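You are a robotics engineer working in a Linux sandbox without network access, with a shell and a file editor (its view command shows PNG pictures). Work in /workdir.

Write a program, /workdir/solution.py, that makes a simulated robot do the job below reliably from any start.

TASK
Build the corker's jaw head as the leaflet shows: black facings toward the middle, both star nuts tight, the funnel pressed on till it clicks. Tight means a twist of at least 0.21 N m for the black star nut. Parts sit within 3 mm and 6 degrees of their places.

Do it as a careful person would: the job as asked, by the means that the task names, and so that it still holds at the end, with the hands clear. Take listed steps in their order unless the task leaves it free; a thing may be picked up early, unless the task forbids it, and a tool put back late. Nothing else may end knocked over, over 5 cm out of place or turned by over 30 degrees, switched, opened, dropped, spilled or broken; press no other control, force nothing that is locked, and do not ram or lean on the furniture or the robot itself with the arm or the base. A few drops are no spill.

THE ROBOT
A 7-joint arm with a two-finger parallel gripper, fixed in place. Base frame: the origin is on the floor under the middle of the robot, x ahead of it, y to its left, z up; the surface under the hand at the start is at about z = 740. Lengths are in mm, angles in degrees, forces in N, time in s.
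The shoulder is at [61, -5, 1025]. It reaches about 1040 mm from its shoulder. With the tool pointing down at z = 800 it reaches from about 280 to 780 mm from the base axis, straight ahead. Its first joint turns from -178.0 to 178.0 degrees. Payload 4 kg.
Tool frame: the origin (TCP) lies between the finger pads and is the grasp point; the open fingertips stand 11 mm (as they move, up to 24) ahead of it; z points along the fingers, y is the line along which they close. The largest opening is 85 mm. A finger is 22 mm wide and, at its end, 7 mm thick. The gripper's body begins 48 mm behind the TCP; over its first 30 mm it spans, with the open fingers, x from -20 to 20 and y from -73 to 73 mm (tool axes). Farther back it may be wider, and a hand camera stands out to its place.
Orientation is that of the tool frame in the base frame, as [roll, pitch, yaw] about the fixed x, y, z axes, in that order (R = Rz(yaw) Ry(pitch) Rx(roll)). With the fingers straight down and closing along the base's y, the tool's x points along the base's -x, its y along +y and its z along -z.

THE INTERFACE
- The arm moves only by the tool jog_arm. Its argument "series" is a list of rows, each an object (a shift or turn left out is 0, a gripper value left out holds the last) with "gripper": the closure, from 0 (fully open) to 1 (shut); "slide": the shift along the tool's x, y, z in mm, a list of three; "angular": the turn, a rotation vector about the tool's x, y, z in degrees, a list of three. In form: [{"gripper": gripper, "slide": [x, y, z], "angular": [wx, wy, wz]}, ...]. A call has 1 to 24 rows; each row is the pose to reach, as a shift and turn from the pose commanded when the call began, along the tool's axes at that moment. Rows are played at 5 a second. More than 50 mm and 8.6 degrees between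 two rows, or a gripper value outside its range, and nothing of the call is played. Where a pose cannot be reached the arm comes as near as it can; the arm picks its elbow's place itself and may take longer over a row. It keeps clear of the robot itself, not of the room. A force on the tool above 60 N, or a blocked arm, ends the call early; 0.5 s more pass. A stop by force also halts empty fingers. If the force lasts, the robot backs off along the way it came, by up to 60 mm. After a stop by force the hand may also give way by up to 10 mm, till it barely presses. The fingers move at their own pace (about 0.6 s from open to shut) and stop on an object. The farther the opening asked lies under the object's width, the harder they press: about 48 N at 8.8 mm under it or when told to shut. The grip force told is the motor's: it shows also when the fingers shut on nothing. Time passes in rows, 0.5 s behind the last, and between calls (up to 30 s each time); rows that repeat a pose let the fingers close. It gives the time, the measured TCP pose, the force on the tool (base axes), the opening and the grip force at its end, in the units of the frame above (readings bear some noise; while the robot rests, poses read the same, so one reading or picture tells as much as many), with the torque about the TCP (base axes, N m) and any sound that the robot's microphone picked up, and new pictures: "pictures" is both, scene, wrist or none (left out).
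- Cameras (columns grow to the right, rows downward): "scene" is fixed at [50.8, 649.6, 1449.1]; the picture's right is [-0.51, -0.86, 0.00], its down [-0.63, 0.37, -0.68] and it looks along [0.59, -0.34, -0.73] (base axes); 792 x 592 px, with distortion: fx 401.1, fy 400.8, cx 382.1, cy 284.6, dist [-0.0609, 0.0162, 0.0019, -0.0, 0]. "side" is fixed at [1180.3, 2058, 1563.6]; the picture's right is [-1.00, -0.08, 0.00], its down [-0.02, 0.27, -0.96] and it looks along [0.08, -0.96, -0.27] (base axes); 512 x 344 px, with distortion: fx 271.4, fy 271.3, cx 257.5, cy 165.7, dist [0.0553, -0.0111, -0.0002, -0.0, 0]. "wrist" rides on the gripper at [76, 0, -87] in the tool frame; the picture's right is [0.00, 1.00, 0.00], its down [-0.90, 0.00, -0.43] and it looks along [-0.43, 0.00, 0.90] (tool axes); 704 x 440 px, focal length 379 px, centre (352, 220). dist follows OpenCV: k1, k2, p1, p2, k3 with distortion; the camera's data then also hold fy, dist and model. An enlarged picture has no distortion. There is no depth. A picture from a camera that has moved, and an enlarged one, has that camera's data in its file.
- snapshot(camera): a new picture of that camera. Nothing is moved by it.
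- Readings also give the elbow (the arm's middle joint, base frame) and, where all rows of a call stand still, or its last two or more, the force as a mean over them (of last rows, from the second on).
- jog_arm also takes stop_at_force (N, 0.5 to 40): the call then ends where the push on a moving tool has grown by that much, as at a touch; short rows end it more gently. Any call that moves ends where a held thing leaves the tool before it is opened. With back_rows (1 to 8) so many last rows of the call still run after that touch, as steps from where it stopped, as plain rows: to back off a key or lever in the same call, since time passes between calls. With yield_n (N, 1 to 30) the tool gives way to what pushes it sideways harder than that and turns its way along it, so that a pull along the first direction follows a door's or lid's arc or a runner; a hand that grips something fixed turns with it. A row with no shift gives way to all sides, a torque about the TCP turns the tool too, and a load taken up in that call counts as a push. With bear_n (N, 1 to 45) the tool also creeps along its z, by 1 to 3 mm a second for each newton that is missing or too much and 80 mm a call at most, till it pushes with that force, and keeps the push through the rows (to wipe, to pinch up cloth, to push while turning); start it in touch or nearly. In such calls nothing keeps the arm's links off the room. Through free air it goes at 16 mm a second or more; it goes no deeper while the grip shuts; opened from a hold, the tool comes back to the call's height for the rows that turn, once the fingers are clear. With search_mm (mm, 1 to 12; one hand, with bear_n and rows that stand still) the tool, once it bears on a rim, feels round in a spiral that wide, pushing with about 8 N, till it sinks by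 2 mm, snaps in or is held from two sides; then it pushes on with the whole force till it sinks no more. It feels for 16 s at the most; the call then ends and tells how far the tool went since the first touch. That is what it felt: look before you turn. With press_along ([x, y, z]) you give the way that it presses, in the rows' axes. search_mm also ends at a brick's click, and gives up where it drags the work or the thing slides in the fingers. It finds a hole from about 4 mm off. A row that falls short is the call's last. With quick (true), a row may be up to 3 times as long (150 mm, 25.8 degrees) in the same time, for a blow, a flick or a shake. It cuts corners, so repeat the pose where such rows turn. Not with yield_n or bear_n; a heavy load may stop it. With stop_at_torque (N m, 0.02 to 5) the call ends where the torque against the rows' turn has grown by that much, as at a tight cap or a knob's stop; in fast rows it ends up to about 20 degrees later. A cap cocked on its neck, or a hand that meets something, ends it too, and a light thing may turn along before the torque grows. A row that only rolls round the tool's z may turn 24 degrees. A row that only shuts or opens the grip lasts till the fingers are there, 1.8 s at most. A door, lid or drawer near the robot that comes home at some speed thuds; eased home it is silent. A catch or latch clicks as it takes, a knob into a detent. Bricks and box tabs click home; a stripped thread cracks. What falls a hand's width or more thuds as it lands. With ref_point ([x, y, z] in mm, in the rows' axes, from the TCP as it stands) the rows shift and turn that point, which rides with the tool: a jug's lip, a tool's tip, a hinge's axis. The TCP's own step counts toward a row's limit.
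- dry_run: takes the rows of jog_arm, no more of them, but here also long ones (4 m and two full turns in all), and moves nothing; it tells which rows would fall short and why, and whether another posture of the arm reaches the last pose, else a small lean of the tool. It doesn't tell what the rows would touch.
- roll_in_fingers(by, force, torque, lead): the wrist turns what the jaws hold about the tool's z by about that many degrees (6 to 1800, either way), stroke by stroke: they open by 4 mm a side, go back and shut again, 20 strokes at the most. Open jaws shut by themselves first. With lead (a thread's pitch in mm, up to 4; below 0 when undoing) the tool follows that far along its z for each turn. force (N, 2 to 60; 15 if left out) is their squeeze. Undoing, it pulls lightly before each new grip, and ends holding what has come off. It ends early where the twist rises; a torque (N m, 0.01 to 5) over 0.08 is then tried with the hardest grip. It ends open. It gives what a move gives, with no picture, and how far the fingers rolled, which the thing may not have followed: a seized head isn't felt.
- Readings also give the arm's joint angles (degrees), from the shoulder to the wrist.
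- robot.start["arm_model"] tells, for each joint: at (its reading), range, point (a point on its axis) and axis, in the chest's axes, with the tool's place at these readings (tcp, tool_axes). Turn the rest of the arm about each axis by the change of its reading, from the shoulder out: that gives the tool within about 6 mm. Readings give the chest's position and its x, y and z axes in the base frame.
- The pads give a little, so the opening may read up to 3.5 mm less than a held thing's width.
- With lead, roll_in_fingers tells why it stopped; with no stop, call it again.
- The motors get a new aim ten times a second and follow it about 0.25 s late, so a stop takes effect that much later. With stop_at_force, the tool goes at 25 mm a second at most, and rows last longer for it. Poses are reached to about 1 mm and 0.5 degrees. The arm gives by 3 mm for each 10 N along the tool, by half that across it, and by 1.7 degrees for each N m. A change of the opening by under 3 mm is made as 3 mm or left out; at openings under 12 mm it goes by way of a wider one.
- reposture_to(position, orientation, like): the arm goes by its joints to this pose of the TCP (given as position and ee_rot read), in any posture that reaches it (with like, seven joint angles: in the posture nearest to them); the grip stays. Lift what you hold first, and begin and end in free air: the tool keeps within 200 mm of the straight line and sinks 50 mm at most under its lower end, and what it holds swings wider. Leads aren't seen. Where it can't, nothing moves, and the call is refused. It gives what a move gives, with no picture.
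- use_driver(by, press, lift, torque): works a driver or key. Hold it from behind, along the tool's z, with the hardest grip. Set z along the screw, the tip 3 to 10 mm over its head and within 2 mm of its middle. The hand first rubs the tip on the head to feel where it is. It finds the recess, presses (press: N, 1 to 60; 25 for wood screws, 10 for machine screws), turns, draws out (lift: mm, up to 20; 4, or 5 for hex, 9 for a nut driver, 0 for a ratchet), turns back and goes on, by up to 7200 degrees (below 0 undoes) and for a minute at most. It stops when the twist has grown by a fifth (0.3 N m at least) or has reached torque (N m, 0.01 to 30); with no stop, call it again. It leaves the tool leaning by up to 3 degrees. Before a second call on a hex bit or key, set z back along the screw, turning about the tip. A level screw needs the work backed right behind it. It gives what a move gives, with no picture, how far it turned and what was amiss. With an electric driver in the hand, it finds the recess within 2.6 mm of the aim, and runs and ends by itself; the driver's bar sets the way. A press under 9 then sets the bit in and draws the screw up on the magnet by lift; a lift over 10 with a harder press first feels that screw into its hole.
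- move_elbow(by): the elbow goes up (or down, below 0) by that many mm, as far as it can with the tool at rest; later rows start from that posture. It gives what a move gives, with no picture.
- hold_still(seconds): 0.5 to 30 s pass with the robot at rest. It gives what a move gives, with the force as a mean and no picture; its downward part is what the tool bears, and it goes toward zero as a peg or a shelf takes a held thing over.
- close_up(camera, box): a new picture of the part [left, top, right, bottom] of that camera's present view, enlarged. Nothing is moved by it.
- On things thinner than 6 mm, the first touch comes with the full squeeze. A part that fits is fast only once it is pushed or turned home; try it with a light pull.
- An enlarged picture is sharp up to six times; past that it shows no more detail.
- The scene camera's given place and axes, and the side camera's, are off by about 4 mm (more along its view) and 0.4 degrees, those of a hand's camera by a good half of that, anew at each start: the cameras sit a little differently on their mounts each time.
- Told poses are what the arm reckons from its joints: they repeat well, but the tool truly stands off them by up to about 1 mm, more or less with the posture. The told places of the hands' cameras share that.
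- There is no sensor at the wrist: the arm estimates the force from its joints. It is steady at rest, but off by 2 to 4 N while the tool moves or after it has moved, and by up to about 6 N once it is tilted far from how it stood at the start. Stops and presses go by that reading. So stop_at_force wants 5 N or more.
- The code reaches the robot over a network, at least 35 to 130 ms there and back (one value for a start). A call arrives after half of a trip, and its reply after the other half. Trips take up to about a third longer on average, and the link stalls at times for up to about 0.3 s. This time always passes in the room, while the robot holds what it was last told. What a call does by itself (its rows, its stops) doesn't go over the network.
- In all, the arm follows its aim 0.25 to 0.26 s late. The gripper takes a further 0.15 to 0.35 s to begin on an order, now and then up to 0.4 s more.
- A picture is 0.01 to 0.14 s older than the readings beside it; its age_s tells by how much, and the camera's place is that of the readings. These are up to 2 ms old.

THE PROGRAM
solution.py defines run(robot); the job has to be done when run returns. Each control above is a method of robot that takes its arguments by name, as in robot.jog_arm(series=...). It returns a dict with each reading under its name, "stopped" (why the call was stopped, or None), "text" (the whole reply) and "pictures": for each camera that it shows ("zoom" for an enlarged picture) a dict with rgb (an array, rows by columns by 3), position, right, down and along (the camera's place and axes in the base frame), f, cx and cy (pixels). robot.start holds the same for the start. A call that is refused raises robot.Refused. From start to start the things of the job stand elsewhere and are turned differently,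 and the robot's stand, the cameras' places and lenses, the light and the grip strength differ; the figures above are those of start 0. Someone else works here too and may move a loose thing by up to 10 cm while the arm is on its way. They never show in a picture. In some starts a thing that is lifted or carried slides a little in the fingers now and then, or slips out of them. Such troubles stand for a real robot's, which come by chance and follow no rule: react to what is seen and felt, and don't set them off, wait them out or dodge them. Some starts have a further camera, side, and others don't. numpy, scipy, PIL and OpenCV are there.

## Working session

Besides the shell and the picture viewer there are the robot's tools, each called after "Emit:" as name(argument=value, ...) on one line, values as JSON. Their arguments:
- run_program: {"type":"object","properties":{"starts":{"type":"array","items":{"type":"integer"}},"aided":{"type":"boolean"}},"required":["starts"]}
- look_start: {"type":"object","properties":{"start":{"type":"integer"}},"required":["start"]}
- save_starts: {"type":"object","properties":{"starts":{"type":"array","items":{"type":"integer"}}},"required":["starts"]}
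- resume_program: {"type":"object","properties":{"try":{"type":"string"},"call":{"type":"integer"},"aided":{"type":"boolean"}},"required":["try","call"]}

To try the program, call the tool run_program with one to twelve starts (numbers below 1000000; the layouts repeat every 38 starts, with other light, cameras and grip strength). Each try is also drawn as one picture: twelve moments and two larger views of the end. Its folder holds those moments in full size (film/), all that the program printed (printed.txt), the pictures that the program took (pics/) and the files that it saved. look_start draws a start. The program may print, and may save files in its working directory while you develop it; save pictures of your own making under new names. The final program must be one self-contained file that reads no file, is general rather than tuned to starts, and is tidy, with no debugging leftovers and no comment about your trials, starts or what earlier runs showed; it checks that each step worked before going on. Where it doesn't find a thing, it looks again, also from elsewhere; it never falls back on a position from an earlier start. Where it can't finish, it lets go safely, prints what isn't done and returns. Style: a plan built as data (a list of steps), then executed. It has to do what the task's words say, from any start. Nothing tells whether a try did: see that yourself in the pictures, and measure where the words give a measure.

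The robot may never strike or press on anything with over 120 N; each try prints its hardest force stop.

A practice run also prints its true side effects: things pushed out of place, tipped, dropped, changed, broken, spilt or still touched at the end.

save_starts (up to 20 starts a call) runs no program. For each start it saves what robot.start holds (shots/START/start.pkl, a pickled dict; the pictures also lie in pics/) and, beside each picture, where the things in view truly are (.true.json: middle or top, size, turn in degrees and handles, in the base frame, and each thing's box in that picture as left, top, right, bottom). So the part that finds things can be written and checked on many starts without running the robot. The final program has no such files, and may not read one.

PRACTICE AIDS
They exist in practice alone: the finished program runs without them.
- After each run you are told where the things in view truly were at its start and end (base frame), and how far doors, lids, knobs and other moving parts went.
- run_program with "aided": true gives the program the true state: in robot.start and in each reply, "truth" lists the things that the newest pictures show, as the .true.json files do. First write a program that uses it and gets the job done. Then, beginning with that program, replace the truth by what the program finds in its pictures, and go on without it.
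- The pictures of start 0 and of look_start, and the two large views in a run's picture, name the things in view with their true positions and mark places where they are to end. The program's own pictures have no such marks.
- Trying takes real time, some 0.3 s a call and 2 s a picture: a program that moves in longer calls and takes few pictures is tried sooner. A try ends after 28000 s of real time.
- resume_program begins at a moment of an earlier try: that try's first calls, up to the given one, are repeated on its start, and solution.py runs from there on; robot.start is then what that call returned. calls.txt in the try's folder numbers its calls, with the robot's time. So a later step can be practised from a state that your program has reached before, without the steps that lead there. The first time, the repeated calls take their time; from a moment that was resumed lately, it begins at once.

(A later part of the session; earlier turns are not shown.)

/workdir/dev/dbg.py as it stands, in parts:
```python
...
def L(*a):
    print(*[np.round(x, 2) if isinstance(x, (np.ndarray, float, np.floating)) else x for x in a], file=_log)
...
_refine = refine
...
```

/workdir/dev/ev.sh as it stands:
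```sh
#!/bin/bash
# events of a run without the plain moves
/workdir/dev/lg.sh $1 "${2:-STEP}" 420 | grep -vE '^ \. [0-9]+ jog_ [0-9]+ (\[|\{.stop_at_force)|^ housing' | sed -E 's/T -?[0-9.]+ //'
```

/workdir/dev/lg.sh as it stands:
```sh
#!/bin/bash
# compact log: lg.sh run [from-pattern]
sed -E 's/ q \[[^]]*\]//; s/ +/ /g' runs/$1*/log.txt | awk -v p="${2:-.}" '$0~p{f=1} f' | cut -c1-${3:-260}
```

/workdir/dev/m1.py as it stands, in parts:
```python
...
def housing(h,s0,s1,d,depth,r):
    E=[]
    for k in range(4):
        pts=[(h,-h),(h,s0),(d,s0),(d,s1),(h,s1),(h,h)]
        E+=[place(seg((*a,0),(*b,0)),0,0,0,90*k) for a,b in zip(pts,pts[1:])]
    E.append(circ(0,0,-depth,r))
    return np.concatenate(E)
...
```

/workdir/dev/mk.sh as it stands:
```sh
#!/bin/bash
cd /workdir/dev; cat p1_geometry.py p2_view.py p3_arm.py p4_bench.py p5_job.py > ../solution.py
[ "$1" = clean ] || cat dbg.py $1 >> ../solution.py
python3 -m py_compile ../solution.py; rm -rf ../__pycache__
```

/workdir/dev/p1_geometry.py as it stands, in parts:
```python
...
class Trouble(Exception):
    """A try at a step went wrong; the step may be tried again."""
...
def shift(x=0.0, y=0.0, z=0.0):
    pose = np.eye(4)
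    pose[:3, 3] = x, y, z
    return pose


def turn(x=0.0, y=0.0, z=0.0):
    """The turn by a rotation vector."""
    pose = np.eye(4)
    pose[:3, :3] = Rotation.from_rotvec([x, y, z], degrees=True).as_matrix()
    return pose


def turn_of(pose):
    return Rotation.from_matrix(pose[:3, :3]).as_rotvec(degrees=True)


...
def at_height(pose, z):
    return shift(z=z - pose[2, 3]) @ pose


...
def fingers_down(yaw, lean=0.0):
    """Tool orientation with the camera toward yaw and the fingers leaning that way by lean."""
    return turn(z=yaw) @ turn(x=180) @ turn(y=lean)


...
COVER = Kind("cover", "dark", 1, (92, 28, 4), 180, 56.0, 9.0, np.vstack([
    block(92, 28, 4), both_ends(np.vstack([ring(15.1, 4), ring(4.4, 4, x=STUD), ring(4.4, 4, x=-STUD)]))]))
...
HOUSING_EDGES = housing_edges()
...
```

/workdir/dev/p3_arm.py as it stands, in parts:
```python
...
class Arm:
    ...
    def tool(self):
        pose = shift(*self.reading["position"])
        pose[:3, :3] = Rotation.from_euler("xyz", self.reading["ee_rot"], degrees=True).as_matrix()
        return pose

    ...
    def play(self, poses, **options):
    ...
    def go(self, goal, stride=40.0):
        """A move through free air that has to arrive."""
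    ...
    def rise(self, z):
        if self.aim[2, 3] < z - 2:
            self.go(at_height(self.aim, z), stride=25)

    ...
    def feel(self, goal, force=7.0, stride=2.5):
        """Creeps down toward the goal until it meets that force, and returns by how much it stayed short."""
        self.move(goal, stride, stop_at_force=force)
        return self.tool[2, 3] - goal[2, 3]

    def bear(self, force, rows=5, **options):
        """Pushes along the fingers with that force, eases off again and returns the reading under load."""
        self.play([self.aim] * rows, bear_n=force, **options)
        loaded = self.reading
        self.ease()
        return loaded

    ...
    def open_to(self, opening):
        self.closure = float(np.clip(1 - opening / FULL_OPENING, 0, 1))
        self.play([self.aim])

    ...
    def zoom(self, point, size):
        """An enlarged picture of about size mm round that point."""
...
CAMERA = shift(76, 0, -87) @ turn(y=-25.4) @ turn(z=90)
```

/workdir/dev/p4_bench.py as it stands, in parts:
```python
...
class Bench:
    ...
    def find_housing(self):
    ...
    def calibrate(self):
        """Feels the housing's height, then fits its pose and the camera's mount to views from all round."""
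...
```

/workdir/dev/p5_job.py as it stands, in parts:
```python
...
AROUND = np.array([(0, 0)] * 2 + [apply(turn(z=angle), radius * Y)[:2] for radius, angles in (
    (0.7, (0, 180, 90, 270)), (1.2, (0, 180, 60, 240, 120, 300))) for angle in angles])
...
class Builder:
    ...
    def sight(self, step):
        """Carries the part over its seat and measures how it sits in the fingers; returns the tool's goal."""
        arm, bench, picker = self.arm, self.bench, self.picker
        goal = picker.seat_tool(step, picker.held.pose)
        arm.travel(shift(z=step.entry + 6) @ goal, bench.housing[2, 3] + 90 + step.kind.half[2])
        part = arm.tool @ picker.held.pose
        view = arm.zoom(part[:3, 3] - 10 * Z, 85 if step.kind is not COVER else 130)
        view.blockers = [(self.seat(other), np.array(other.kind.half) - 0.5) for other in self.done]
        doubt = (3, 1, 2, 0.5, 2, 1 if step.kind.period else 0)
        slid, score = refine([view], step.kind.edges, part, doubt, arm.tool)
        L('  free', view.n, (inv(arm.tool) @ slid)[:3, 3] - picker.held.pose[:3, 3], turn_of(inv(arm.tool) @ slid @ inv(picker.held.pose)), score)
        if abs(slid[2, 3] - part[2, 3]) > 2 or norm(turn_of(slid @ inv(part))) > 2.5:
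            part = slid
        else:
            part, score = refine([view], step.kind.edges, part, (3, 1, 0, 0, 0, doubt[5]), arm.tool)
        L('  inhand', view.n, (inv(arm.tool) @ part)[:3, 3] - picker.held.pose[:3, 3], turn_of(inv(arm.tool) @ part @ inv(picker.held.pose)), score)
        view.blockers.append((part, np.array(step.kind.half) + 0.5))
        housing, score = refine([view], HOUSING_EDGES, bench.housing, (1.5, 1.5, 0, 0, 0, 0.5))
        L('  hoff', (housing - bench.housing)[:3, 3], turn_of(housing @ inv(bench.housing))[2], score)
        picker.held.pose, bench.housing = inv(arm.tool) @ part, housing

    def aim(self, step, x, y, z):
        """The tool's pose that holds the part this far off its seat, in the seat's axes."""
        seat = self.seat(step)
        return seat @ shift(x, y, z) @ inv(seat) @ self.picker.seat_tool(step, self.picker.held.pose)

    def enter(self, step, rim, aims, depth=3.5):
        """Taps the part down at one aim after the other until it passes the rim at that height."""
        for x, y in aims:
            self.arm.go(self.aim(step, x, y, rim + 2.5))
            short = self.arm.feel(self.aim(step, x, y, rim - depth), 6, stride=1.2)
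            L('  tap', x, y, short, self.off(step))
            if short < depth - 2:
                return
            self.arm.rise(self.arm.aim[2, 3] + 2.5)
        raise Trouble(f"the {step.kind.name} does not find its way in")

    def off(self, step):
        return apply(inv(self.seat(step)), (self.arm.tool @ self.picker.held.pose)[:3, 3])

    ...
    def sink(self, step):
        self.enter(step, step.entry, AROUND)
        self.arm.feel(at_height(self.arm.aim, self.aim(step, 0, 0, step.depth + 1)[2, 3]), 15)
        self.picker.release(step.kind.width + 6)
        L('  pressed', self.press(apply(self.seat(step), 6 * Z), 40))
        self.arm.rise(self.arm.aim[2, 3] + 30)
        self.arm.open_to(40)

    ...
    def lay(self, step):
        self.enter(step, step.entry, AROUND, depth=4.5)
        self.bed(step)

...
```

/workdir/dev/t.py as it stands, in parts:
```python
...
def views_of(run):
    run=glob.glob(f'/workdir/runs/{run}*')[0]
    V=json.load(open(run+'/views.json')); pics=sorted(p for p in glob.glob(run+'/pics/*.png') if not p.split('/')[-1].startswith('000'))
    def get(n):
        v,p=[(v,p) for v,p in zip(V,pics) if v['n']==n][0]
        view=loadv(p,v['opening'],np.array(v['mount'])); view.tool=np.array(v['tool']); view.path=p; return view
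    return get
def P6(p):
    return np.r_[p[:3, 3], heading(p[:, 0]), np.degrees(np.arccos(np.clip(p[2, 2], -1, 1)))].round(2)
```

Emit:
run_program(starts=[0])

```text
start 0: the program ran to its end; ended at 126 s after 101 calls; force stops 0; side effects: jaw bush is still touched; picture: runs/014_start0/film.png
truly, at the start (base frame, mm): outlet bush middle [704.0, 241.0, 746.0], turned 126.0 degrees; brass corker jaw middle [503.0, 332.0, 755.0], turned 124.0 degrees; red jaw spring middle [735.0, -326.0, 754.0], turned 149.0 degrees; brass corker jaw middle [395.0, 180.0, 755.0], turned -136.0 degrees; red jaw spring middle [722.0, -198.0, 754.0], turned 32.0 degrees; brass corker jaw middle [433.0, 107.0, 755.0], turned 76.0 degrees; red jaw spring middle [599.0, -175.0, 754.0], turned -77.0 degrees; brass corker jaw middle [684.0, 340.0, 755.0], turned 39.0 degrees; red jaw spring middle [479.0, 39.0, 754.0], turned 42.0 degrees; jaw cover middle [658.0, -251.0, 756.0], turned -90.0 degrees; black star nut middle [420.0, 17.0, 748.0], turned 64.0 degrees; black star nut middle [397.0, -156.0, 748.0], turned -119.0 degrees; cork guide funnel middle [719.0, 97.0, 757.0], turned -28.0 degrees; jaw housing middle [570.0, 0.0, 776.0], turned -90.0 degrees; plate rest middle [658.0, -251.0, 746.0], turned -90.0 degrees; leaflet middle [890.0, 30.0, 873.0], turned -93.0 degrees
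truly, at the end (base frame, mm): outlet bush middle [571.0, 0.0, 926.0], turned 104.0 degrees; brass corker jaw middle [503.0, 332.0, 755.0], turned 124.0 degrees; red jaw spring middle [735.0, -326.0, 754.0], turned 149.0 degrees; brass corker jaw middle [395.0, 180.0, 755.0], turned -136.0 degrees; red jaw spring middle [722.0, -198.0, 754.0], turned 32.0 degrees; brass corker jaw middle [433.0, 107.0, 755.0], turned 76.0 degrees; red jaw spring middle [599.0, -175.0, 754.0], turned -77.0 degrees; brass corker jaw middle [684.0, 340.0, 755.0], turned 39.0 degrees; red jaw spring middle [479.0, 39.0, 754.0], turned 42.0 degrees; jaw cover middle [658.0, -251.0, 756.0], turned -90.0 degrees; black star nut middle [420.0, 17.0, 748.0], turned 64.0 degrees; black star nut middle [397.0, -156.0, 748.0], turned -119.0 degrees; cork guide funnel middle [719.0, 97.0, 757.0], turned -28.0 degrees; jaw housing middle [570.0, 0.0, 776.0], turned -90.0 degrees; plate rest middle [658.0, -251.0, 746.0], turned -90.0 degrees; leaflet middle [890.0, 30.0, 873.0], turned -93.0 degrees
outlet bush into the bore the outlet bush does not find its way in
```

```bash
cd /workdir; dev/ev.sh 014; dev/lg.sh 014 inhand 150 | head -12
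```

```text
STEP outlet bush into the bore
 fit 53 outlet bush [703.3 241.21 745.96 17.77 0. ] 0.97
 free 61 [-0.31 0.03 0.64] [-0. 0.95 0. ] 1.0
 inhand 61 [0.03 0.03 0. ] [-0. 0. 0.] 0.96
 hoff [0.39 0.01 0. ] 0.03 0.68
 tap 0.0 0.0 2.3 [-0.15 0.26 10.8 ]
 tap 0.0 0.0 2.2 [-0.39 -0.45 10.7 ]
 tap 0.0 0.7 1.7 [-0.02 0.27 10.2 ]
 tap -0.0 -0.7 2.2 [-0.12 -0.23 10.7 ]
 tap -0.7 0.0 2.1 [-0.5 -0.02 10.6 ]
 tap 0.7 -0.0 2.7 [ 0.6 0.17 11.2 ]
 tap 0.0 1.2 3.2 [ 0.5 1.07 11.7 ]
 tap -0.0 -1.2 1.8 [-0. -0.38 10.3 ]
 tap -1.04 0.6 2.0 [-0.99 0.18 10.5 ]
 tap 1.04 -0.6 2.8 [ 0.67 0.17 11.3 ]
 tap -1.04 -0.6 1.8 [-0.83 -0.32 10.3 ]
 tap 1.04 0.6 3.4 [ 0.87 0.77 11.9 ]
pics 31 cpu 4.79
 inhand 61 [0.03 0.03 0. ] [-0. 0. 0.] 0.96
 housing 61 [569.82 -0.08 774.96 0.14 0. ] 0.68
 hoff [0.39 0.01 0. ] 0.03 0.68
 . 62 jog_ 1 [568.9, 0.2, 793.1] [180.0, -0.1, 0.2] F [-0.4, 2.0, 0.0] T -0.02 w 22.3 37.4 
 . 63 jog_ 5 {'stop_at_force': 6} [569.3, 0.2, 790.0] [180.0, -0.2, 0.2] F [-2.0, 1.8, 5.0] T 0.05 w 22.3 38.2 
 tap 0.0 0.0 2.3 [-0.15 0.26 10.8 ]
 . 64 jog_ 1 [569.3, 0.2, 790.0] [180.0, -0.2, 0.2] F [-0.8, 1.7, 1.3] T 0.03 w 22.3 37.5 
 . 65 jog_ 1 [569.2, 0.2, 790.1] [180.0, -0.1, 0.2] F [0.8, 1.8, -5.9] T 0.04 w 22.3 37.9 
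 . 66 jog_ 1 [570.0, -0.4, 796.5] [179.5, -0.2, 0.2] F [-1.4, 3.0, 0.2] T -0.01 w 22.3 37.9 
 . 67 jog_ 7 {'stop_at_force': 6} [569.1, -0.3, 789.9] [179.5, -0.1, 0.2] F [0.0, 2.7, 2.0] T -0.05 w 22.3 38.1 
 tap 0.0 0.0 2.2 [-0.39 -0.45 10.7 ]
 . 68 jog_ 1 [569.1, -0.3, 789.9] [179.5, -0.1, 0.2] F [1.8, 2.7, -4.0] T -0.05 w 22.3 37.9 
```

```bash
cd /workdir/dev; python3 - <<'E'
s=open('p5_job.py').read()
a=s.index('    def enter('); b=s.index('    def off(')
s=s[:a]+'''    def enter(self, step, rim, aims, force=6.0, depth=2.0):
        """Taps the part down at one aim after the other until it is that deep under the rim's height."""
        for x, y in aims:
            self.arm.go(self.aim(step, x, y, rim + 2.5))
            self.arm.feel(self.aim(step, x, y, rim - depth - 0.35 * force), force, stride=1.2)
            L('  tap', x, y, self.off(step))
            if self.off(step)[2] < rim - depth:
                return
            self.arm.rise(self.arm.aim[2, 3] + 2.5)
        raise Trouble(f"the {step.kind.name} does not find its way in")

'''+s[b:]
s=s.replace('''        self.enter(step, step.entry, AROUND)
        self.arm.feel(at_height(self.arm.aim, self.aim(step, 0, 0, step.depth + 1)[2, 3]), 15)
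''','''        self.enter(step, step.entry, AROUND, force=20)
''').replace("AROUND, depth=4.5)","AROUND, force=8, depth=3)")
open('p5_job.py','w').write(s)
E
./mk.sh
```

```text
(no output)
```

Emit:
run_program(starts=[0])

```text
start 0: the program ran to its end; ended at 401 s after 304 calls; force stops 0; side effects: jaw cover is still touched; picture: runs/015_start0/film.png
truly, at the start (base frame, mm): outlet bush middle [704.0, 241.0, 746.0], turned 126.0 degrees; brass corker jaw middle [503.0, 332.0, 755.0], turned 124.0 degrees; red jaw spring middle [735.0, -326.0, 754.0], turned 149.0 degrees; brass corker jaw middle [395.0, 180.0, 755.0], turned -136.0 degrees; red jaw spring middle [722.0, -198.0, 754.0], turned 32.0 degrees; brass corker jaw middle [433.0, 107.0, 755.0], turned 76.0 degrees; red jaw spring middle [599.0, -175.0, 754.0], turned -77.0 degrees; brass corker jaw middle [684.0, 340.0, 755.0], turned 39.0 degrees; red jaw spring middle [479.0, 39.0, 754.0], turned 42.0 degrees; jaw cover middle [658.0, -251.0, 756.0], turned -90.0 degrees; black star nut middle [420.0, 17.0, 748.0], turned 64.0 degrees; black star nut middle [397.0, -156.0, 748.0], turned -119.0 degrees; cork guide funnel middle [719.0, 97.0, 757.0], turned -28.0 degrees; jaw housing middle [570.0, 0.0, 776.0], turned -90.0 degrees; plate rest middle [658.0, -251.0, 746.0], turned -90.0 degrees; leaflet middle [890.0, 30.0, 873.0], turned -93.0 degrees
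truly, at the end (base frame, mm): brass corker jaw middle [548.0, -10.0, 776.0], turned 90.0 degrees; brass corker jaw middle [592.0, 9.0, 776.0], turned -90.0 degrees; red jaw spring middle [530.0, -9.0, 775.0], turned 53.0 degrees; brass corker jaw middle [560.0, 22.0, 776.0], turned 0.0 degrees; red jaw spring middle [561.0, 39.0, 775.0], turned -146.0 degrees; brass corker jaw middle [579.0, -23.0, 776.0], turned 180.0 degrees; red jaw spring middle [610.0, 8.0, 775.0], turned 41.0 degrees; jaw cover middle [571.0, 1.0, 930.0], turned -90.0 degrees; black star nut middle [420.0, 17.0, 748.0], turned 64.0 degrees; black star nut middle [397.0, -156.0, 748.0], turned -119.0 degrees; cork guide funnel middle [719.0, 97.0, 757.0], turned -28.0 degrees; jaw housing middle [570.0, 0.0, 776.0], turned -90.0 degrees; plate rest middle [658.0, -251.0, 746.0], turned -90.0 degrees; leaflet middle [890.0, 30.0, 873.0], turned -93.0 degrees
cover onto the studs the cover sticks on its way down
```

```bash
cd /workdir; dev/ev.sh 015 | grep -vE 'fit|free|hoff'; dev/lg.sh 015 'STEP cover' 170 | tail -22; ls runs/015_start0/pics/*.png | tail -2
```

```text
STEP outlet bush into the bore
 inhand 63 [-0.77 0.25 -0. ] [-0. -0. 0.] 0.97
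 tap 0.0 0.0 [-0.37 -0.36 10.3 ]
 tap 0.0 0.0 [-0.13 -0.26 10.11]
 tap 0.0 0.7 [ 0.75 1.89 12.2 ]
 tap -0.0 -0.7 [ 0.15 -0.31 10.5 ]
 tap -0.7 0.0 [-0.41 -0.75 10.4 ]
 tap 0.7 -0.0 [-0.38 -0.76 10.51]
 tap 0.0 1.2 [ 0.53 2.3 11.59]
 tap -0.0 -1.2 [-0.36 -1.16 9.7 ]
 . 100 jog_ 8 {'bear_n': 40} [570.1, 0.6, 784.3] [-179.9, -0.3, 0.2] F [-12.5, 1.4, 35.5] w 0.0 38.0 mean force: [-10.14, 1.63, 27.48]
 pressed -0.4
 check 107 [-0.95 -0.26 -3.19] [ 0. 0. -0.] 0.95
STEP jaw 1 into the pocket
 inhand 119 [ 0.45 -0.52 0. ] [0. 0. 0.06] 0.97
 tap 1.5 -1.5 [ 0.85 -1.76 9.5 ]
 bed 0.7 [-0.15 0.29 -0. ]
 check 128 [ 0.38 -0.28 -0.22] [ 0. 0. -0.16] 1.0
STEP jaw 2 into the pocket
 inhand 140 [-0.62 -0.04 0. ] [-0. 0. -0.15] 1.0
 tap 0.4 -1.5 [ 0.57 -1.52 9.7 ]
 bed 0.6 [-0.32 0.38 -0.1 ]
 check 149 [-0.34 0.18 0.11] [0. 0. 0.02] 0.97
STEP jaw 3 into the pocket
 inhand 161 [-0.42 -0.77 -0. ] [-0. -0. -0.19] 1.0
 tap 0.4 -1.5 [ 0.12 -2.16 9.89]
 bed 1.0 [-0.01 0.23 0.34]
 check 170 [0.18 0.96 1.46] [ 0. 0. -0.42] 0.98
STEP jaw 4 into the pocket
 inhand 182 [ 1.2 -0.19 0. ] [-0. 0. 0.02] 1.0
 tap 0.4 -0.4 [-0.06 -0.36 9.8 ]
 bed 0.6 [-0.05 0.19 -0.07]
 check 191 [-0.46 -0.14 1.43] [0. 0. 0.04] 0.94
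STEP spring 1 into its slot
 inhand 203 [-0.83 0.11 0. ] [-0. -0. 0.] 0.82
 tap -0.4 0.0 [-0.41 -0.1 9.8 ]
 bed 0.8 [-0.51 -0.1 0.1 ]
 check 211 [ 1.03 -0.04 0.92] [ 0. 0. -0.] 1.0
STEP spring 2 into its slot
 inhand 223 [1.09 0.35 0. ] [ 0. -0. 0.] 0.97
 tap -0.4 0.0 [-0.31 -0.31 10. ]
 bed 1.0 [ 0.09 -0.11 0.3 ]
 check 231 [-0.37 0.74 0.31] [0. 0. 0.] 1.0
STEP spring 3 into its slot
 inhand 243 [-0.13 -0.08 -0. ] [-0. 0. -0.] 1.0
 tap -0.4 0.0 [-0.56 0.22 9.89]
 bed 1.1 [-0.26 -0.27 0.39]
 check 251 [ 0.28 -0.08 0.61] [0. 0. 0.] 1.0
STEP spring 4 into its slot
 inhand 277 [ 0.82 -0.56 0. ] [ 0. -0. 0.] 0.91
 tap -0.4 0.0 [-0.22 0.67 13.01]
 tap -0.4 0.0 [-0.42 0.27 9.71]
 bed 0.9 [0.47 0.16 0.18]
 check 288 [0.15 0.25 1.13] [0. 0. 0.] 1.0
STEP cover onto the studs
 inhand 300 [ 0.25 0.91 -0. ] [-0. -0. -0.08] 1.0
 tap 0.0 0.0 [ 0.41 -0.05 9.8 ]
 bed 4.4 [ 0.45 -0.15 3.69]
pics 61 cpu 11.04
 . 289 jog_ 1 [579.0, -45.4, 854.3] [-179.9, 0.5, 89.9] F [-0.5, 0.8, 0.3] T -0.01 w 78.1 0.0 
 . 290 jog_ 23 [656.5, -251.2, 852.7] [179.7, 0.3, -89.9] F [-1.7, 1.1, 0.6] T 0.04 w 78.1 0.1 
 . 291 jog_ 2 [657.7, -251.2, 800.1] [179.8, 0.2, -89.7] F [-1.4, 0.9, 1.7] T -0.01 w 78.1 0.0 
 fit 292 cover [ 657.62 -250.56 755.76 90.22 0. ] 0.99
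 . 293 jog_ 1 [657.8, -250.1, 799.3] [179.8, 0.2, -89.7] F [-1.3, 1.4, 0.6] T 0.03 w 78.1 0.2 
 . 294 jog_ 11 {'stop_at_force': 10} [657.7, -250.2, 772.5] [-179.8, -0.1, -89.7] F [-1.3, 2.2, -0.6] T -0.08 w 78.1 0.1 
 . 295 jog_ 1 [657.6, -250.2, 772.7] [-179.7, -0.1, -89.7] F [-1.1, 2.1, -0.8] T -0.08 w 56.2 40.7 mean force: [-1.3, 2.41, -0.65]
 . 296 jog_ 3 [657.5, -250.3, 833.1] [-179.8, -0.1, -89.7] F [-1.0, 0.6, -3.8] T -0.05 w 56.2 40.4 
 . 297 jog_ 2 [657.6, -250.4, 869.1] [-179.8, -0.1, -89.7] F [0.8, 0.5, -3.1] T -0.09 w 56.2 41.0 
 . 298 jog_ 8 [569.4, 0.9, 869.3] [-179.7, -0.1, -89.7] F [-1.4, 2.4, -2.6] T -0.15 w 56.2 40.6 
 . 299 jog_ 1 [569.8, -0.2, 833.7] [-179.7, 0.0, -89.7] F [-1.3, 1.0, -1.8] T 0.2 w 56.2 40.4 
 free 300 [0.23 0.93 0.1 ] [-0.01 0.46 -0.13] 1.0
 inhand 300 [ 0.25 0.91 -0. ] [-0. -0. -0.08] 1.0
 housing 300 [569.6 -0.42 774.76 0. 0. ] 0.19
 hoff [ 0.27 -0.41 0. ] -0.22 0.19
 . 301 jog_ 1 [571.3, 0.3, 830.2] [-179.8, -0.1, -90.2] F [-0.4, 0.9, -1.9] T 0.23 w 56.2 40.9 
 . 302 jog_ 7 {'stop_at_force': 8} [570.5, 0.6, 821.5] [-179.8, -0.1, -90.2] F [-2.5, 1.9, -0.7] T 0.17 w 56.2 40.5 
 tap 0.0 0.0 [ 0.41 -0.05 9.8 ]
 . 303 jog_ 5 {'stop_at_force': 18} [570.6, 0.5, 815.4] [-179.8, 0.4, -90.1] F [-2.8, 1.5, 7.0] T 0.38 w 56.2 40.9 
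 bed 4.4 [ 0.45 -0.15 3.69]
 . 304 jog_ 6 [570.3, 1.2, 947.2] [-179.9, -0.1, -90.2] F [-0.3, 2.5, -2.8] T 0.03 w 56.2 40.3 
pics 61 cpu 11.04
runs/015_start0/pics/332_zoom.png
runs/015_start0/pics/341_zoom.png
```

```bash
cd /workdir; python3 - <<'E'
from PIL import Image
a=Image.open('runs/010_start0/pics/123_zoom.png').crop((0,100,220,300)).resize((660,600),Image.LANCZOS)
b=Image.open('runs/015_start0/pics/341_zoom.png').resize((960,600))
M=Image.new('RGB',(1620,600)); M.paste(a,(0,0)); M.paste(b,(660,0)); M.save('pics/m.png')
E
```

```text
(no output)
```

View /workdir/pics/m.png

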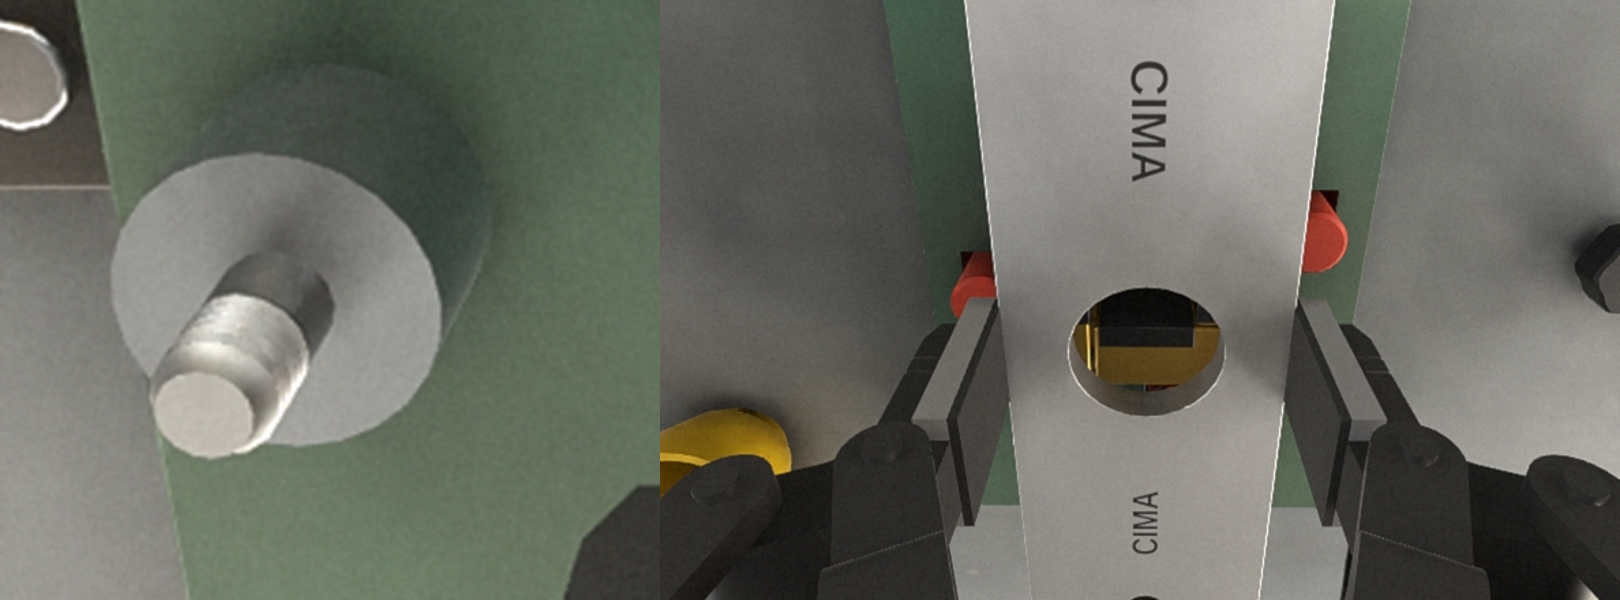

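View /workdir/pics/leaf1.png

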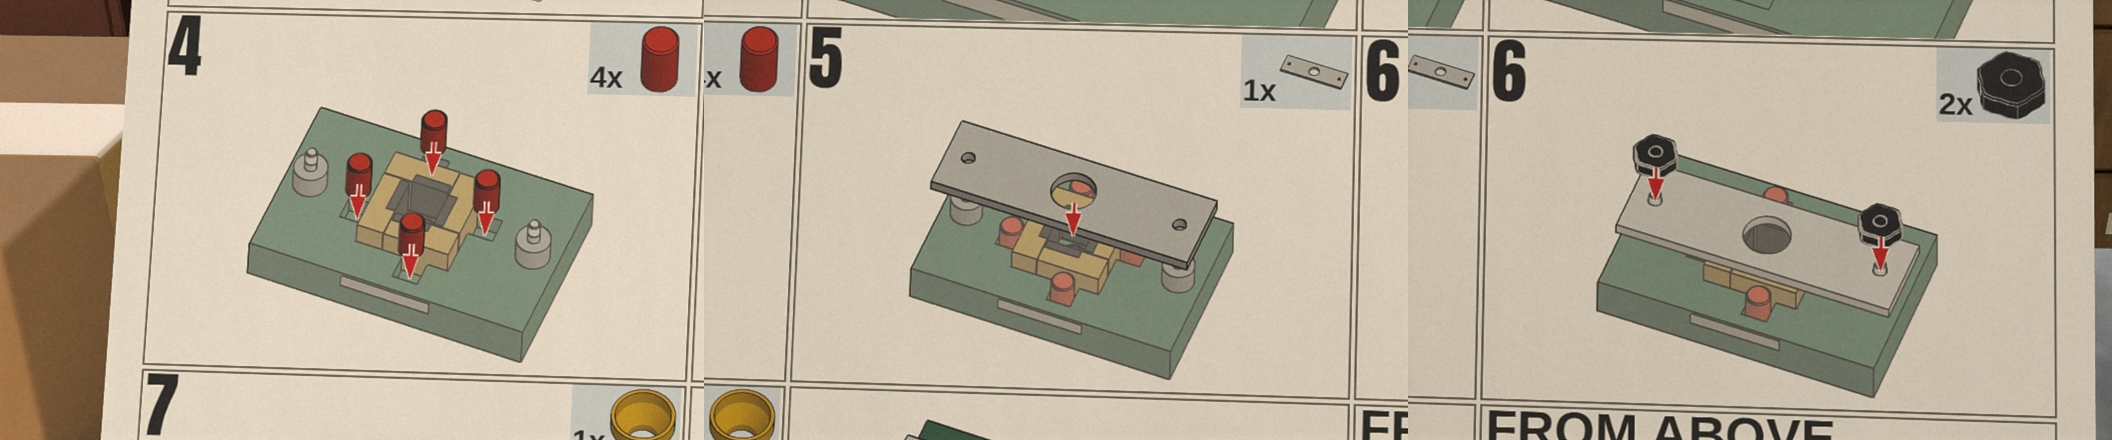

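```bash
cd /workdir/dev; cat > e5.py <<'E'
exec(open('/workdir/dev/t.py').read())
get=views_of('015')
for n in (63,119,140,161,182,203,223,243,277,300):
    v=get(n); r=inv(v.tool)@v.told
    # finger pads' inner edges in the picture
    print(n,P6(v.tool),r[:3,3],turn_of(inv(CAMERA)@r), v.opening)
E
python3 e5.py; grep cal ../runs/01[0-5]*/log.txt
```

```text
63 [569.9    0.1  797.4   -0.2  179.64] [ 74.75  -0.06 -85.81] [-0.21  0.12 -0.03] 22.0
119 [591.5    0.4  837.7   90.1  179.78] [ 75.8   -0.52 -86.66] [-0.18 -0.02 -0.11] 18.0
140 [569.3  21.8 838.8   0.  179.9] [ 75.3   -0.15 -86.2 ] [-0.15  0.08 -0.02] 18.0
161 [547.9    0.4  838.5   90.   179.78] [ 75.7   -0.65 -86.36] [-0.13 -0.03 -0.06] 18.0
182 [ 570.2   -22.1   838.4  -180.    179.64] [ 76.3   -0.05 -86.44] [-0.08 -0.04 -0.06] 18.0
203 [614.4    8.9  837.9    0.2  179.78] [ 74.45   0.06 -86.13] [-0.2   0.04 -0.03] 15.8
223 [560.1  44.1 838.9 -89.9 180. ] [ 75.6    0.13 -85.8 ] [-0.01  0.07 -0.03] 15.8
243 [524.8  -10.9  838.     0.2  179.68] [ 75.15  -0.08 -86.43] [-0.17  0.03 -0.03] 15.8
277 [578.9  -44.9  837.4   89.8  179.46] [ 75.75  -0.57 -85.96] [-0.18  0.04 -0.1 ] 15.8
300 [569.8  -0.2 833.7 -89.7 179.7] [ 75.6    0.54 -86.2 ] [0.03 0.14 0.  ] 56.2
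../runs/010_start0/log.txt:cal [569.36  -0.1  774.86   0.07   0.  ] [-1.42  2.7  -0.43] [ 0.08 -0.03 -0.  ]
../runs/011_start0/log.txt:cal [569.33  -0.02 774.86   0.02   0.  ] [-1.38  2.27 -0.22] [-0.03 -0.05  0.03]
../runs/012_start0/log.txt:cal [569.37  -0.12 774.86   0.02   0.  ] [-1.17  2.44 -0.27] [ 0.01 -0.1   0.02]
../runs/013_start0/log.txt:cal [569.33  -0.02 774.96   0.11   0.  ] [-1.17  2.34 -0.41] [-0.   -0.09 -0.06]
../runs/014_start0/log.txt:cal [569.43  -0.09 774.96   0.11   0.  ] [-1.38  1.83 -0.14] [-0.15  0.   -0.06]
../runs/015_start0/log.txt:cal [569.35  -0.1  774.76   0.09   0.  ] [-1.16  2.15 -0.16] [-0.03 -0.08 -0.03]
```

```bash
cd /workdir/dev; cat > x1.py <<'E'
def _run(robot):
    b=Builder(robot); arm,bench=b.arm,b.bench
    bench.find_housing(); bench.calibrate()
    base=bench.housing@shift(0,0,62)@fingers_down(0)
    arm.go(base); arm.open_to(60)
    C=shift(75.6,0,-86.3)@turn(y=-25.4)@turn(z=90)
    rng=np.random.default_rng(0)
    offs=[(0,0,0),(0.3,0,0),(0.6,0,0),(0.9,0,0),(1.2,0,0),(1.2,.4,0),(1.2,.8,0),(1.2,1.2,0),(1.2,1.2,-3),(1.2,1.2,-6),(0,0,-6),(0,0,-3),(0,0,-9),(0,0,-3),(0,0,-9),(0,0,-18),(0,0,-9),(5,5,0),(0,0,0)]
    for o in offs:
        arm.play([shift(*o)@base])
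        v=arm.zoom(bench.housing[:3,3],110)
        h,s=_refine([v],HOUSING_EDGES,bench.housing,(3,3,0,0,0,1))
        tc=v.told@inv(C); true=bench.housing@inv(h)@tc
        L('X',o,'read',(arm.tool-arm.aim)[:3,3],'cam',(tc-arm.aim)[:3,3],'true',(true-arm.aim)[:2,3], turn_of(arm.tool@inv(arm.aim)), turn_of(tc@inv(arm.aim)))
E
./mk.sh x1.py
```

```text
(no output)
```

Emit:
run_program(starts=[0])

```text
start 0: the program ran to its end; ended at 60 s after 62 calls; force stops 0; side effects: none; picture: runs/016_start0/film.png
truly, at the start (base frame, mm): outlet bush middle [704.0, 241.0, 746.0], turned 126.0 degrees; brass corker jaw middle [503.0, 332.0, 755.0], turned 124.0 degrees; red jaw spring middle [735.0, -326.0, 754.0], turned 149.0 degrees; brass corker jaw middle [395.0, 180.0, 755.0], turned -136.0 degrees; red jaw spring middle [722.0, -198.0, 754.0], turned 32.0 degrees; brass corker jaw middle [433.0, 107.0, 755.0], turned 76.0 degrees; red jaw spring middle [599.0, -175.0, 754.0], turned -77.0 degrees; brass corker jaw middle [684.0, 340.0, 755.0], turned 39.0 degrees; red jaw spring middle [479.0, 39.0, 754.0], turned 42.0 degrees; jaw cover middle [658.0, -251.0, 756.0], turned -90.0 degrees; black star nut middle [420.0, 17.0, 748.0], turned 64.0 degrees; black star nut middle [397.0, -156.0, 748.0], turned -119.0 degrees; cork guide funnel middle [719.0, 97.0, 757.0], turned -28.0 degrees; jaw housing middle [570.0, 0.0, 776.0], turned -90.0 degrees; plate rest middle [658.0, -251.0, 746.0], turned -90.0 degrees; leaflet middle [890.0, 30.0, 873.0], turned -93.0 degrees
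truly, at the end (base frame, mm): outlet bush middle [704.0, 241.0, 746.0], turned 126.0 degrees; brass corker jaw middle [503.0, 332.0, 755.0], turned 124.0 degrees; red jaw spring middle [735.0, -326.0, 754.0], turned 149.0 degrees; brass corker jaw middle [395.0, 180.0, 755.0], turned -136.0 degrees; brass corker jaw middle [433.0, 107.0, 755.0], turned 76.0 degrees; red jaw spring middle [599.0, -175.0, 754.0], turned -77.0 degrees; brass corker jaw middle [684.0, 340.0, 755.0], turned 39.0 degrees; red jaw spring middle [479.0, 39.0, 754.0], turned 42.0 degrees; jaw cover middle [658.0, -251.0, 756.0], turned -90.0 degrees; black star nut middle [420.0, 17.0, 748.0], turned 64.0 degrees; black star nut middle [397.0, -156.0, 748.0], turned -119.0 degrees; cork guide funnel middle [719.0, 97.0, 757.0], turned -28.0 degrees; jaw housing middle [570.0, 0.0, 776.0], turned -90.0 degrees; plate rest middle [658.0, -251.0, 746.0], turned -90.0 degrees; leaflet middle [890.0, 30.0, 873.0], turned -93.0 degrees
```

```bash
cd /workdir; grep '^X' runs/016*/log.txt
```

```text
X (0, 0, 0) read [ 0.   -0.6  -0.16] cam [-0.61 -0.37  0.12] true [-0.56 -0.49] [ 0.   -0.    0.03] [-0.08  0.14  0.06]
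X (0.3, 0, 0) read [-0.3  -0.6  -0.16] cam [-0.91 -0.47  0.12] true [-0.86 -0.5 ] [ 0.   -0.    0.03] [-0.08  0.14  0.06]
X (0.6, 0, 0) read [-0.6  -0.6  -0.16] cam [-1.21 -0.46  0.12] true [-1.17 -0.51] [ 0.   -0.    0.03] [-0.08  0.14  0.05]
X (0.9, 0, 0) read [ 0.7   0.1  -0.16] cam [-0.1  -0.31 -0.09] true [-0.16 -0.13] [ 0.   -0.    0.03] [-0.1   0.13  0.07]
X (1.2, 0, 0) read [ 0.3   0.1  -0.16] cam [-0.38 -0.3   0.  ] true [-0.46 -0.16] [ 0.   -0.    0.03] [-0.1   0.12  0.07]
X (1.2, 0.4, 0) read [ 0.3  -0.3  -0.16] cam [-0.38 -0.7   0.  ] true [-0.47 -0.55] [ 0.   -0.    0.03] [-0.1   0.12  0.06]
X (1.2, 0.8, 0) read [ 0.3  -0.7  -0.16] cam [-0.38 -1.1   0.  ] true [-0.46 -0.95] [ 0.   -0.    0.03] [-0.1   0.12  0.07]
X (1.2, 1.2, 0) read [-0.2  -0.1  -0.26] cam [-0.52 -0.11  0.03] true [-0.75 -0.03] [ 0.   -0.    0.03] [-0.09  0.15  0.07]
X (1.2, 1.2, -3) read [-0.1  -0.   -0.06] cam [-0.44 -0.2   0.15] true [-0.79 -0.09] [ 0.   -0.    0.03] [-0.11  0.16  0.05]
X (1.2, 1.2, -6) read [ 0.3  -0.   -0.16] cam [-0.44 -0.28  0.15] true [-0.46 -0.13] [ 0.   -0.    0.03] [-0.09  0.16  0.06]
X (0, 0, -6) read [ 0.6  -0.1  -0.06] cam [ 0.16 -0.19  0.05] true [-0.07 -0.11] [ 0.   -0.    0.03] [-0.09  0.16  0.06]
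X (0, 0, -3) read [0.5  0.1  0.34] cam [-0.1  -0.13  0.51] true [-0.18 -0.09] [ 0.   -0.    0.03] [-0.11  0.13  0.08]
X (0, 0, -9) read [ 0.2   0.2  -0.36] cam [-0.32 -0.18 -0.46] true [-0.61 -0.14] [ 0.   -0.    0.03] [-0.09  0.15  0.06]
X (0, 0, -3) read [ 0.   -0.   -0.06] cam [-0.47 -0.21 -0.01] true [-0.76 -0.19] [ 0.   -0.    0.03] [-0.09  0.12  0.07]
X (0, 0, -9) read [ 0.   -0.1   0.04] cam [-0.44 -0.27  0.15] true [-0.72 -0.2 ] [ 0.   -0.    0.03] [-0.1   0.16  0.04]
X (0, 0, -18) read [ 0.   -0.   -0.06] cam [-0.96 -0.28 -0.03] true [-1.12 -0.28] [0.   0.1  0.03] [-0.1   0.18  0.06]
X (0, 0, -9) read [ 0.1  -0.4   0.34] cam [-0.45 -0.28  0.17] true [-0.81 -0.31] [-0.   -0.1   0.03] [-0.1   0.1   0.05]
X (5, 5, 0) read [0.   0.3  0.24] cam [-0.62  0.05  0.44] true [-0.72  0.1 ] [-0.1   0.    0.03] [-0.11  0.15  0.09]
X (0, 0, 0) read [ 1.    0.3  -0.36] cam [ 0.01  0.13 -0.09] true [-0.    0.08] [ 0.   -0.   -0.07] [-0.08  0.13  0.06]
```

```bash
cd /workdir/dev; python3 - <<'E'
s=open('p5_job.py').read()
s=s.replace('''        self.enter(step, step.entry, AROUND, force=20)
''','''        self.arm.go(self.aim(step, 0, 0, step.entry + 2.5))
        self.arm.feel(self.aim(step, 0, 0, step.depth + 1), 6, stride=1.2)
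        L('  touch', self.off(step))
        self.arm.bear(25, search_mm=2)
        L('  search', self.off(step))
''')
s=s.replace('''AROUND, force=8, depth=3)
''','''AROUND, force=8, depth=3)
        if self.arm.feel(self.aim(step, 0, 0, -0.7), 8) > 1.7:
            L('  touch', self.off(step))
            self.arm.bear(15, search_mm=2)
            L('  search', self.off(step))
''')
s=s.replace("85 if step.kind is not COVER else 130","110 if step.kind is not COVER else 200")
open('p5_job.py','w').write(s)
E
./mk.sh
```

```text
(no output)
```

Emit:
run_program(starts=[0])

```text
start 0: the program ran to its end; ended at 786 s after 344 calls; force stops 0; side effects: none; picture: runs/017_start0/film.png
truly, at the start (base frame, mm): outlet bush middle [704.0, 241.0, 746.0], turned 126.0 degrees; brass corker jaw middle [503.0, 332.0, 755.0], turned 124.0 degrees; red jaw spring middle [735.0, -326.0, 754.0], turned 149.0 degrees; brass corker jaw middle [395.0, 180.0, 755.0], turned -136.0 degrees; red jaw spring middle [722.0, -198.0, 754.0], turned 32.0 degrees; brass corker jaw middle [433.0, 107.0, 755.0], turned 76.0 degrees; red jaw spring middle [599.0, -175.0, 754.0], turned -77.0 degrees; brass corker jaw middle [684.0, 340.0, 755.0], turned 39.0 degrees; red jaw spring middle [479.0, 39.0, 754.0], turned 42.0 degrees; jaw cover middle [658.0, -251.0, 756.0], turned -90.0 degrees; black star nut middle [420.0, 17.0, 748.0], turned 64.0 degrees; black star nut middle [397.0, -156.0, 748.0], turned -119.0 degrees; cork guide funnel middle [719.0, 97.0, 757.0], turned -28.0 degrees; jaw housing middle [570.0, 0.0, 776.0], turned -90.0 degrees; plate rest middle [658.0, -251.0, 746.0], turned -90.0 degrees; leaflet middle [890.0, 30.0, 873.0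], turned -93.0 degrees
truly, at the end (base frame, mm): outlet bush middle [570.0, -1.0, 755.0], turned 106.0 degrees; brass corker jaw middle [548.0, -10.0, 776.0], turned 90.0 degrees; brass corker jaw middle [592.0, 9.0, 776.0], turned -90.0 degrees; red jaw spring middle [530.0, -9.0, 775.0], turned 51.0 degrees; brass corker jaw middle [560.0, 21.0, 776.0], turned 0.0 degrees; brass corker jaw middle [579.0, -23.0, 776.0], turned -180.0 degrees; red jaw spring middle [610.0, 8.0, 775.0], turned 39.0 degrees; jaw cover middle [570.0, -1.0, 795.0], turned -90.0 degrees; black star nut middle [570.0, 75.0, 807.0], turned -78.0 degrees; black star nut middle [570.0, -77.0, 807.0], turned 103.0 degrees; cork guide funnel middle [570.0, -1.0, 810.0], turned -32.0 degrees; jaw housing middle [570.0, -1.0, 776.0], turned -90.0 degrees; plate rest middle [658.0, -251.0, 746.0], turned -90.0 degrees; leaflet middle [890.0, 30.0, 873.0], turned -93.0 degrees
```

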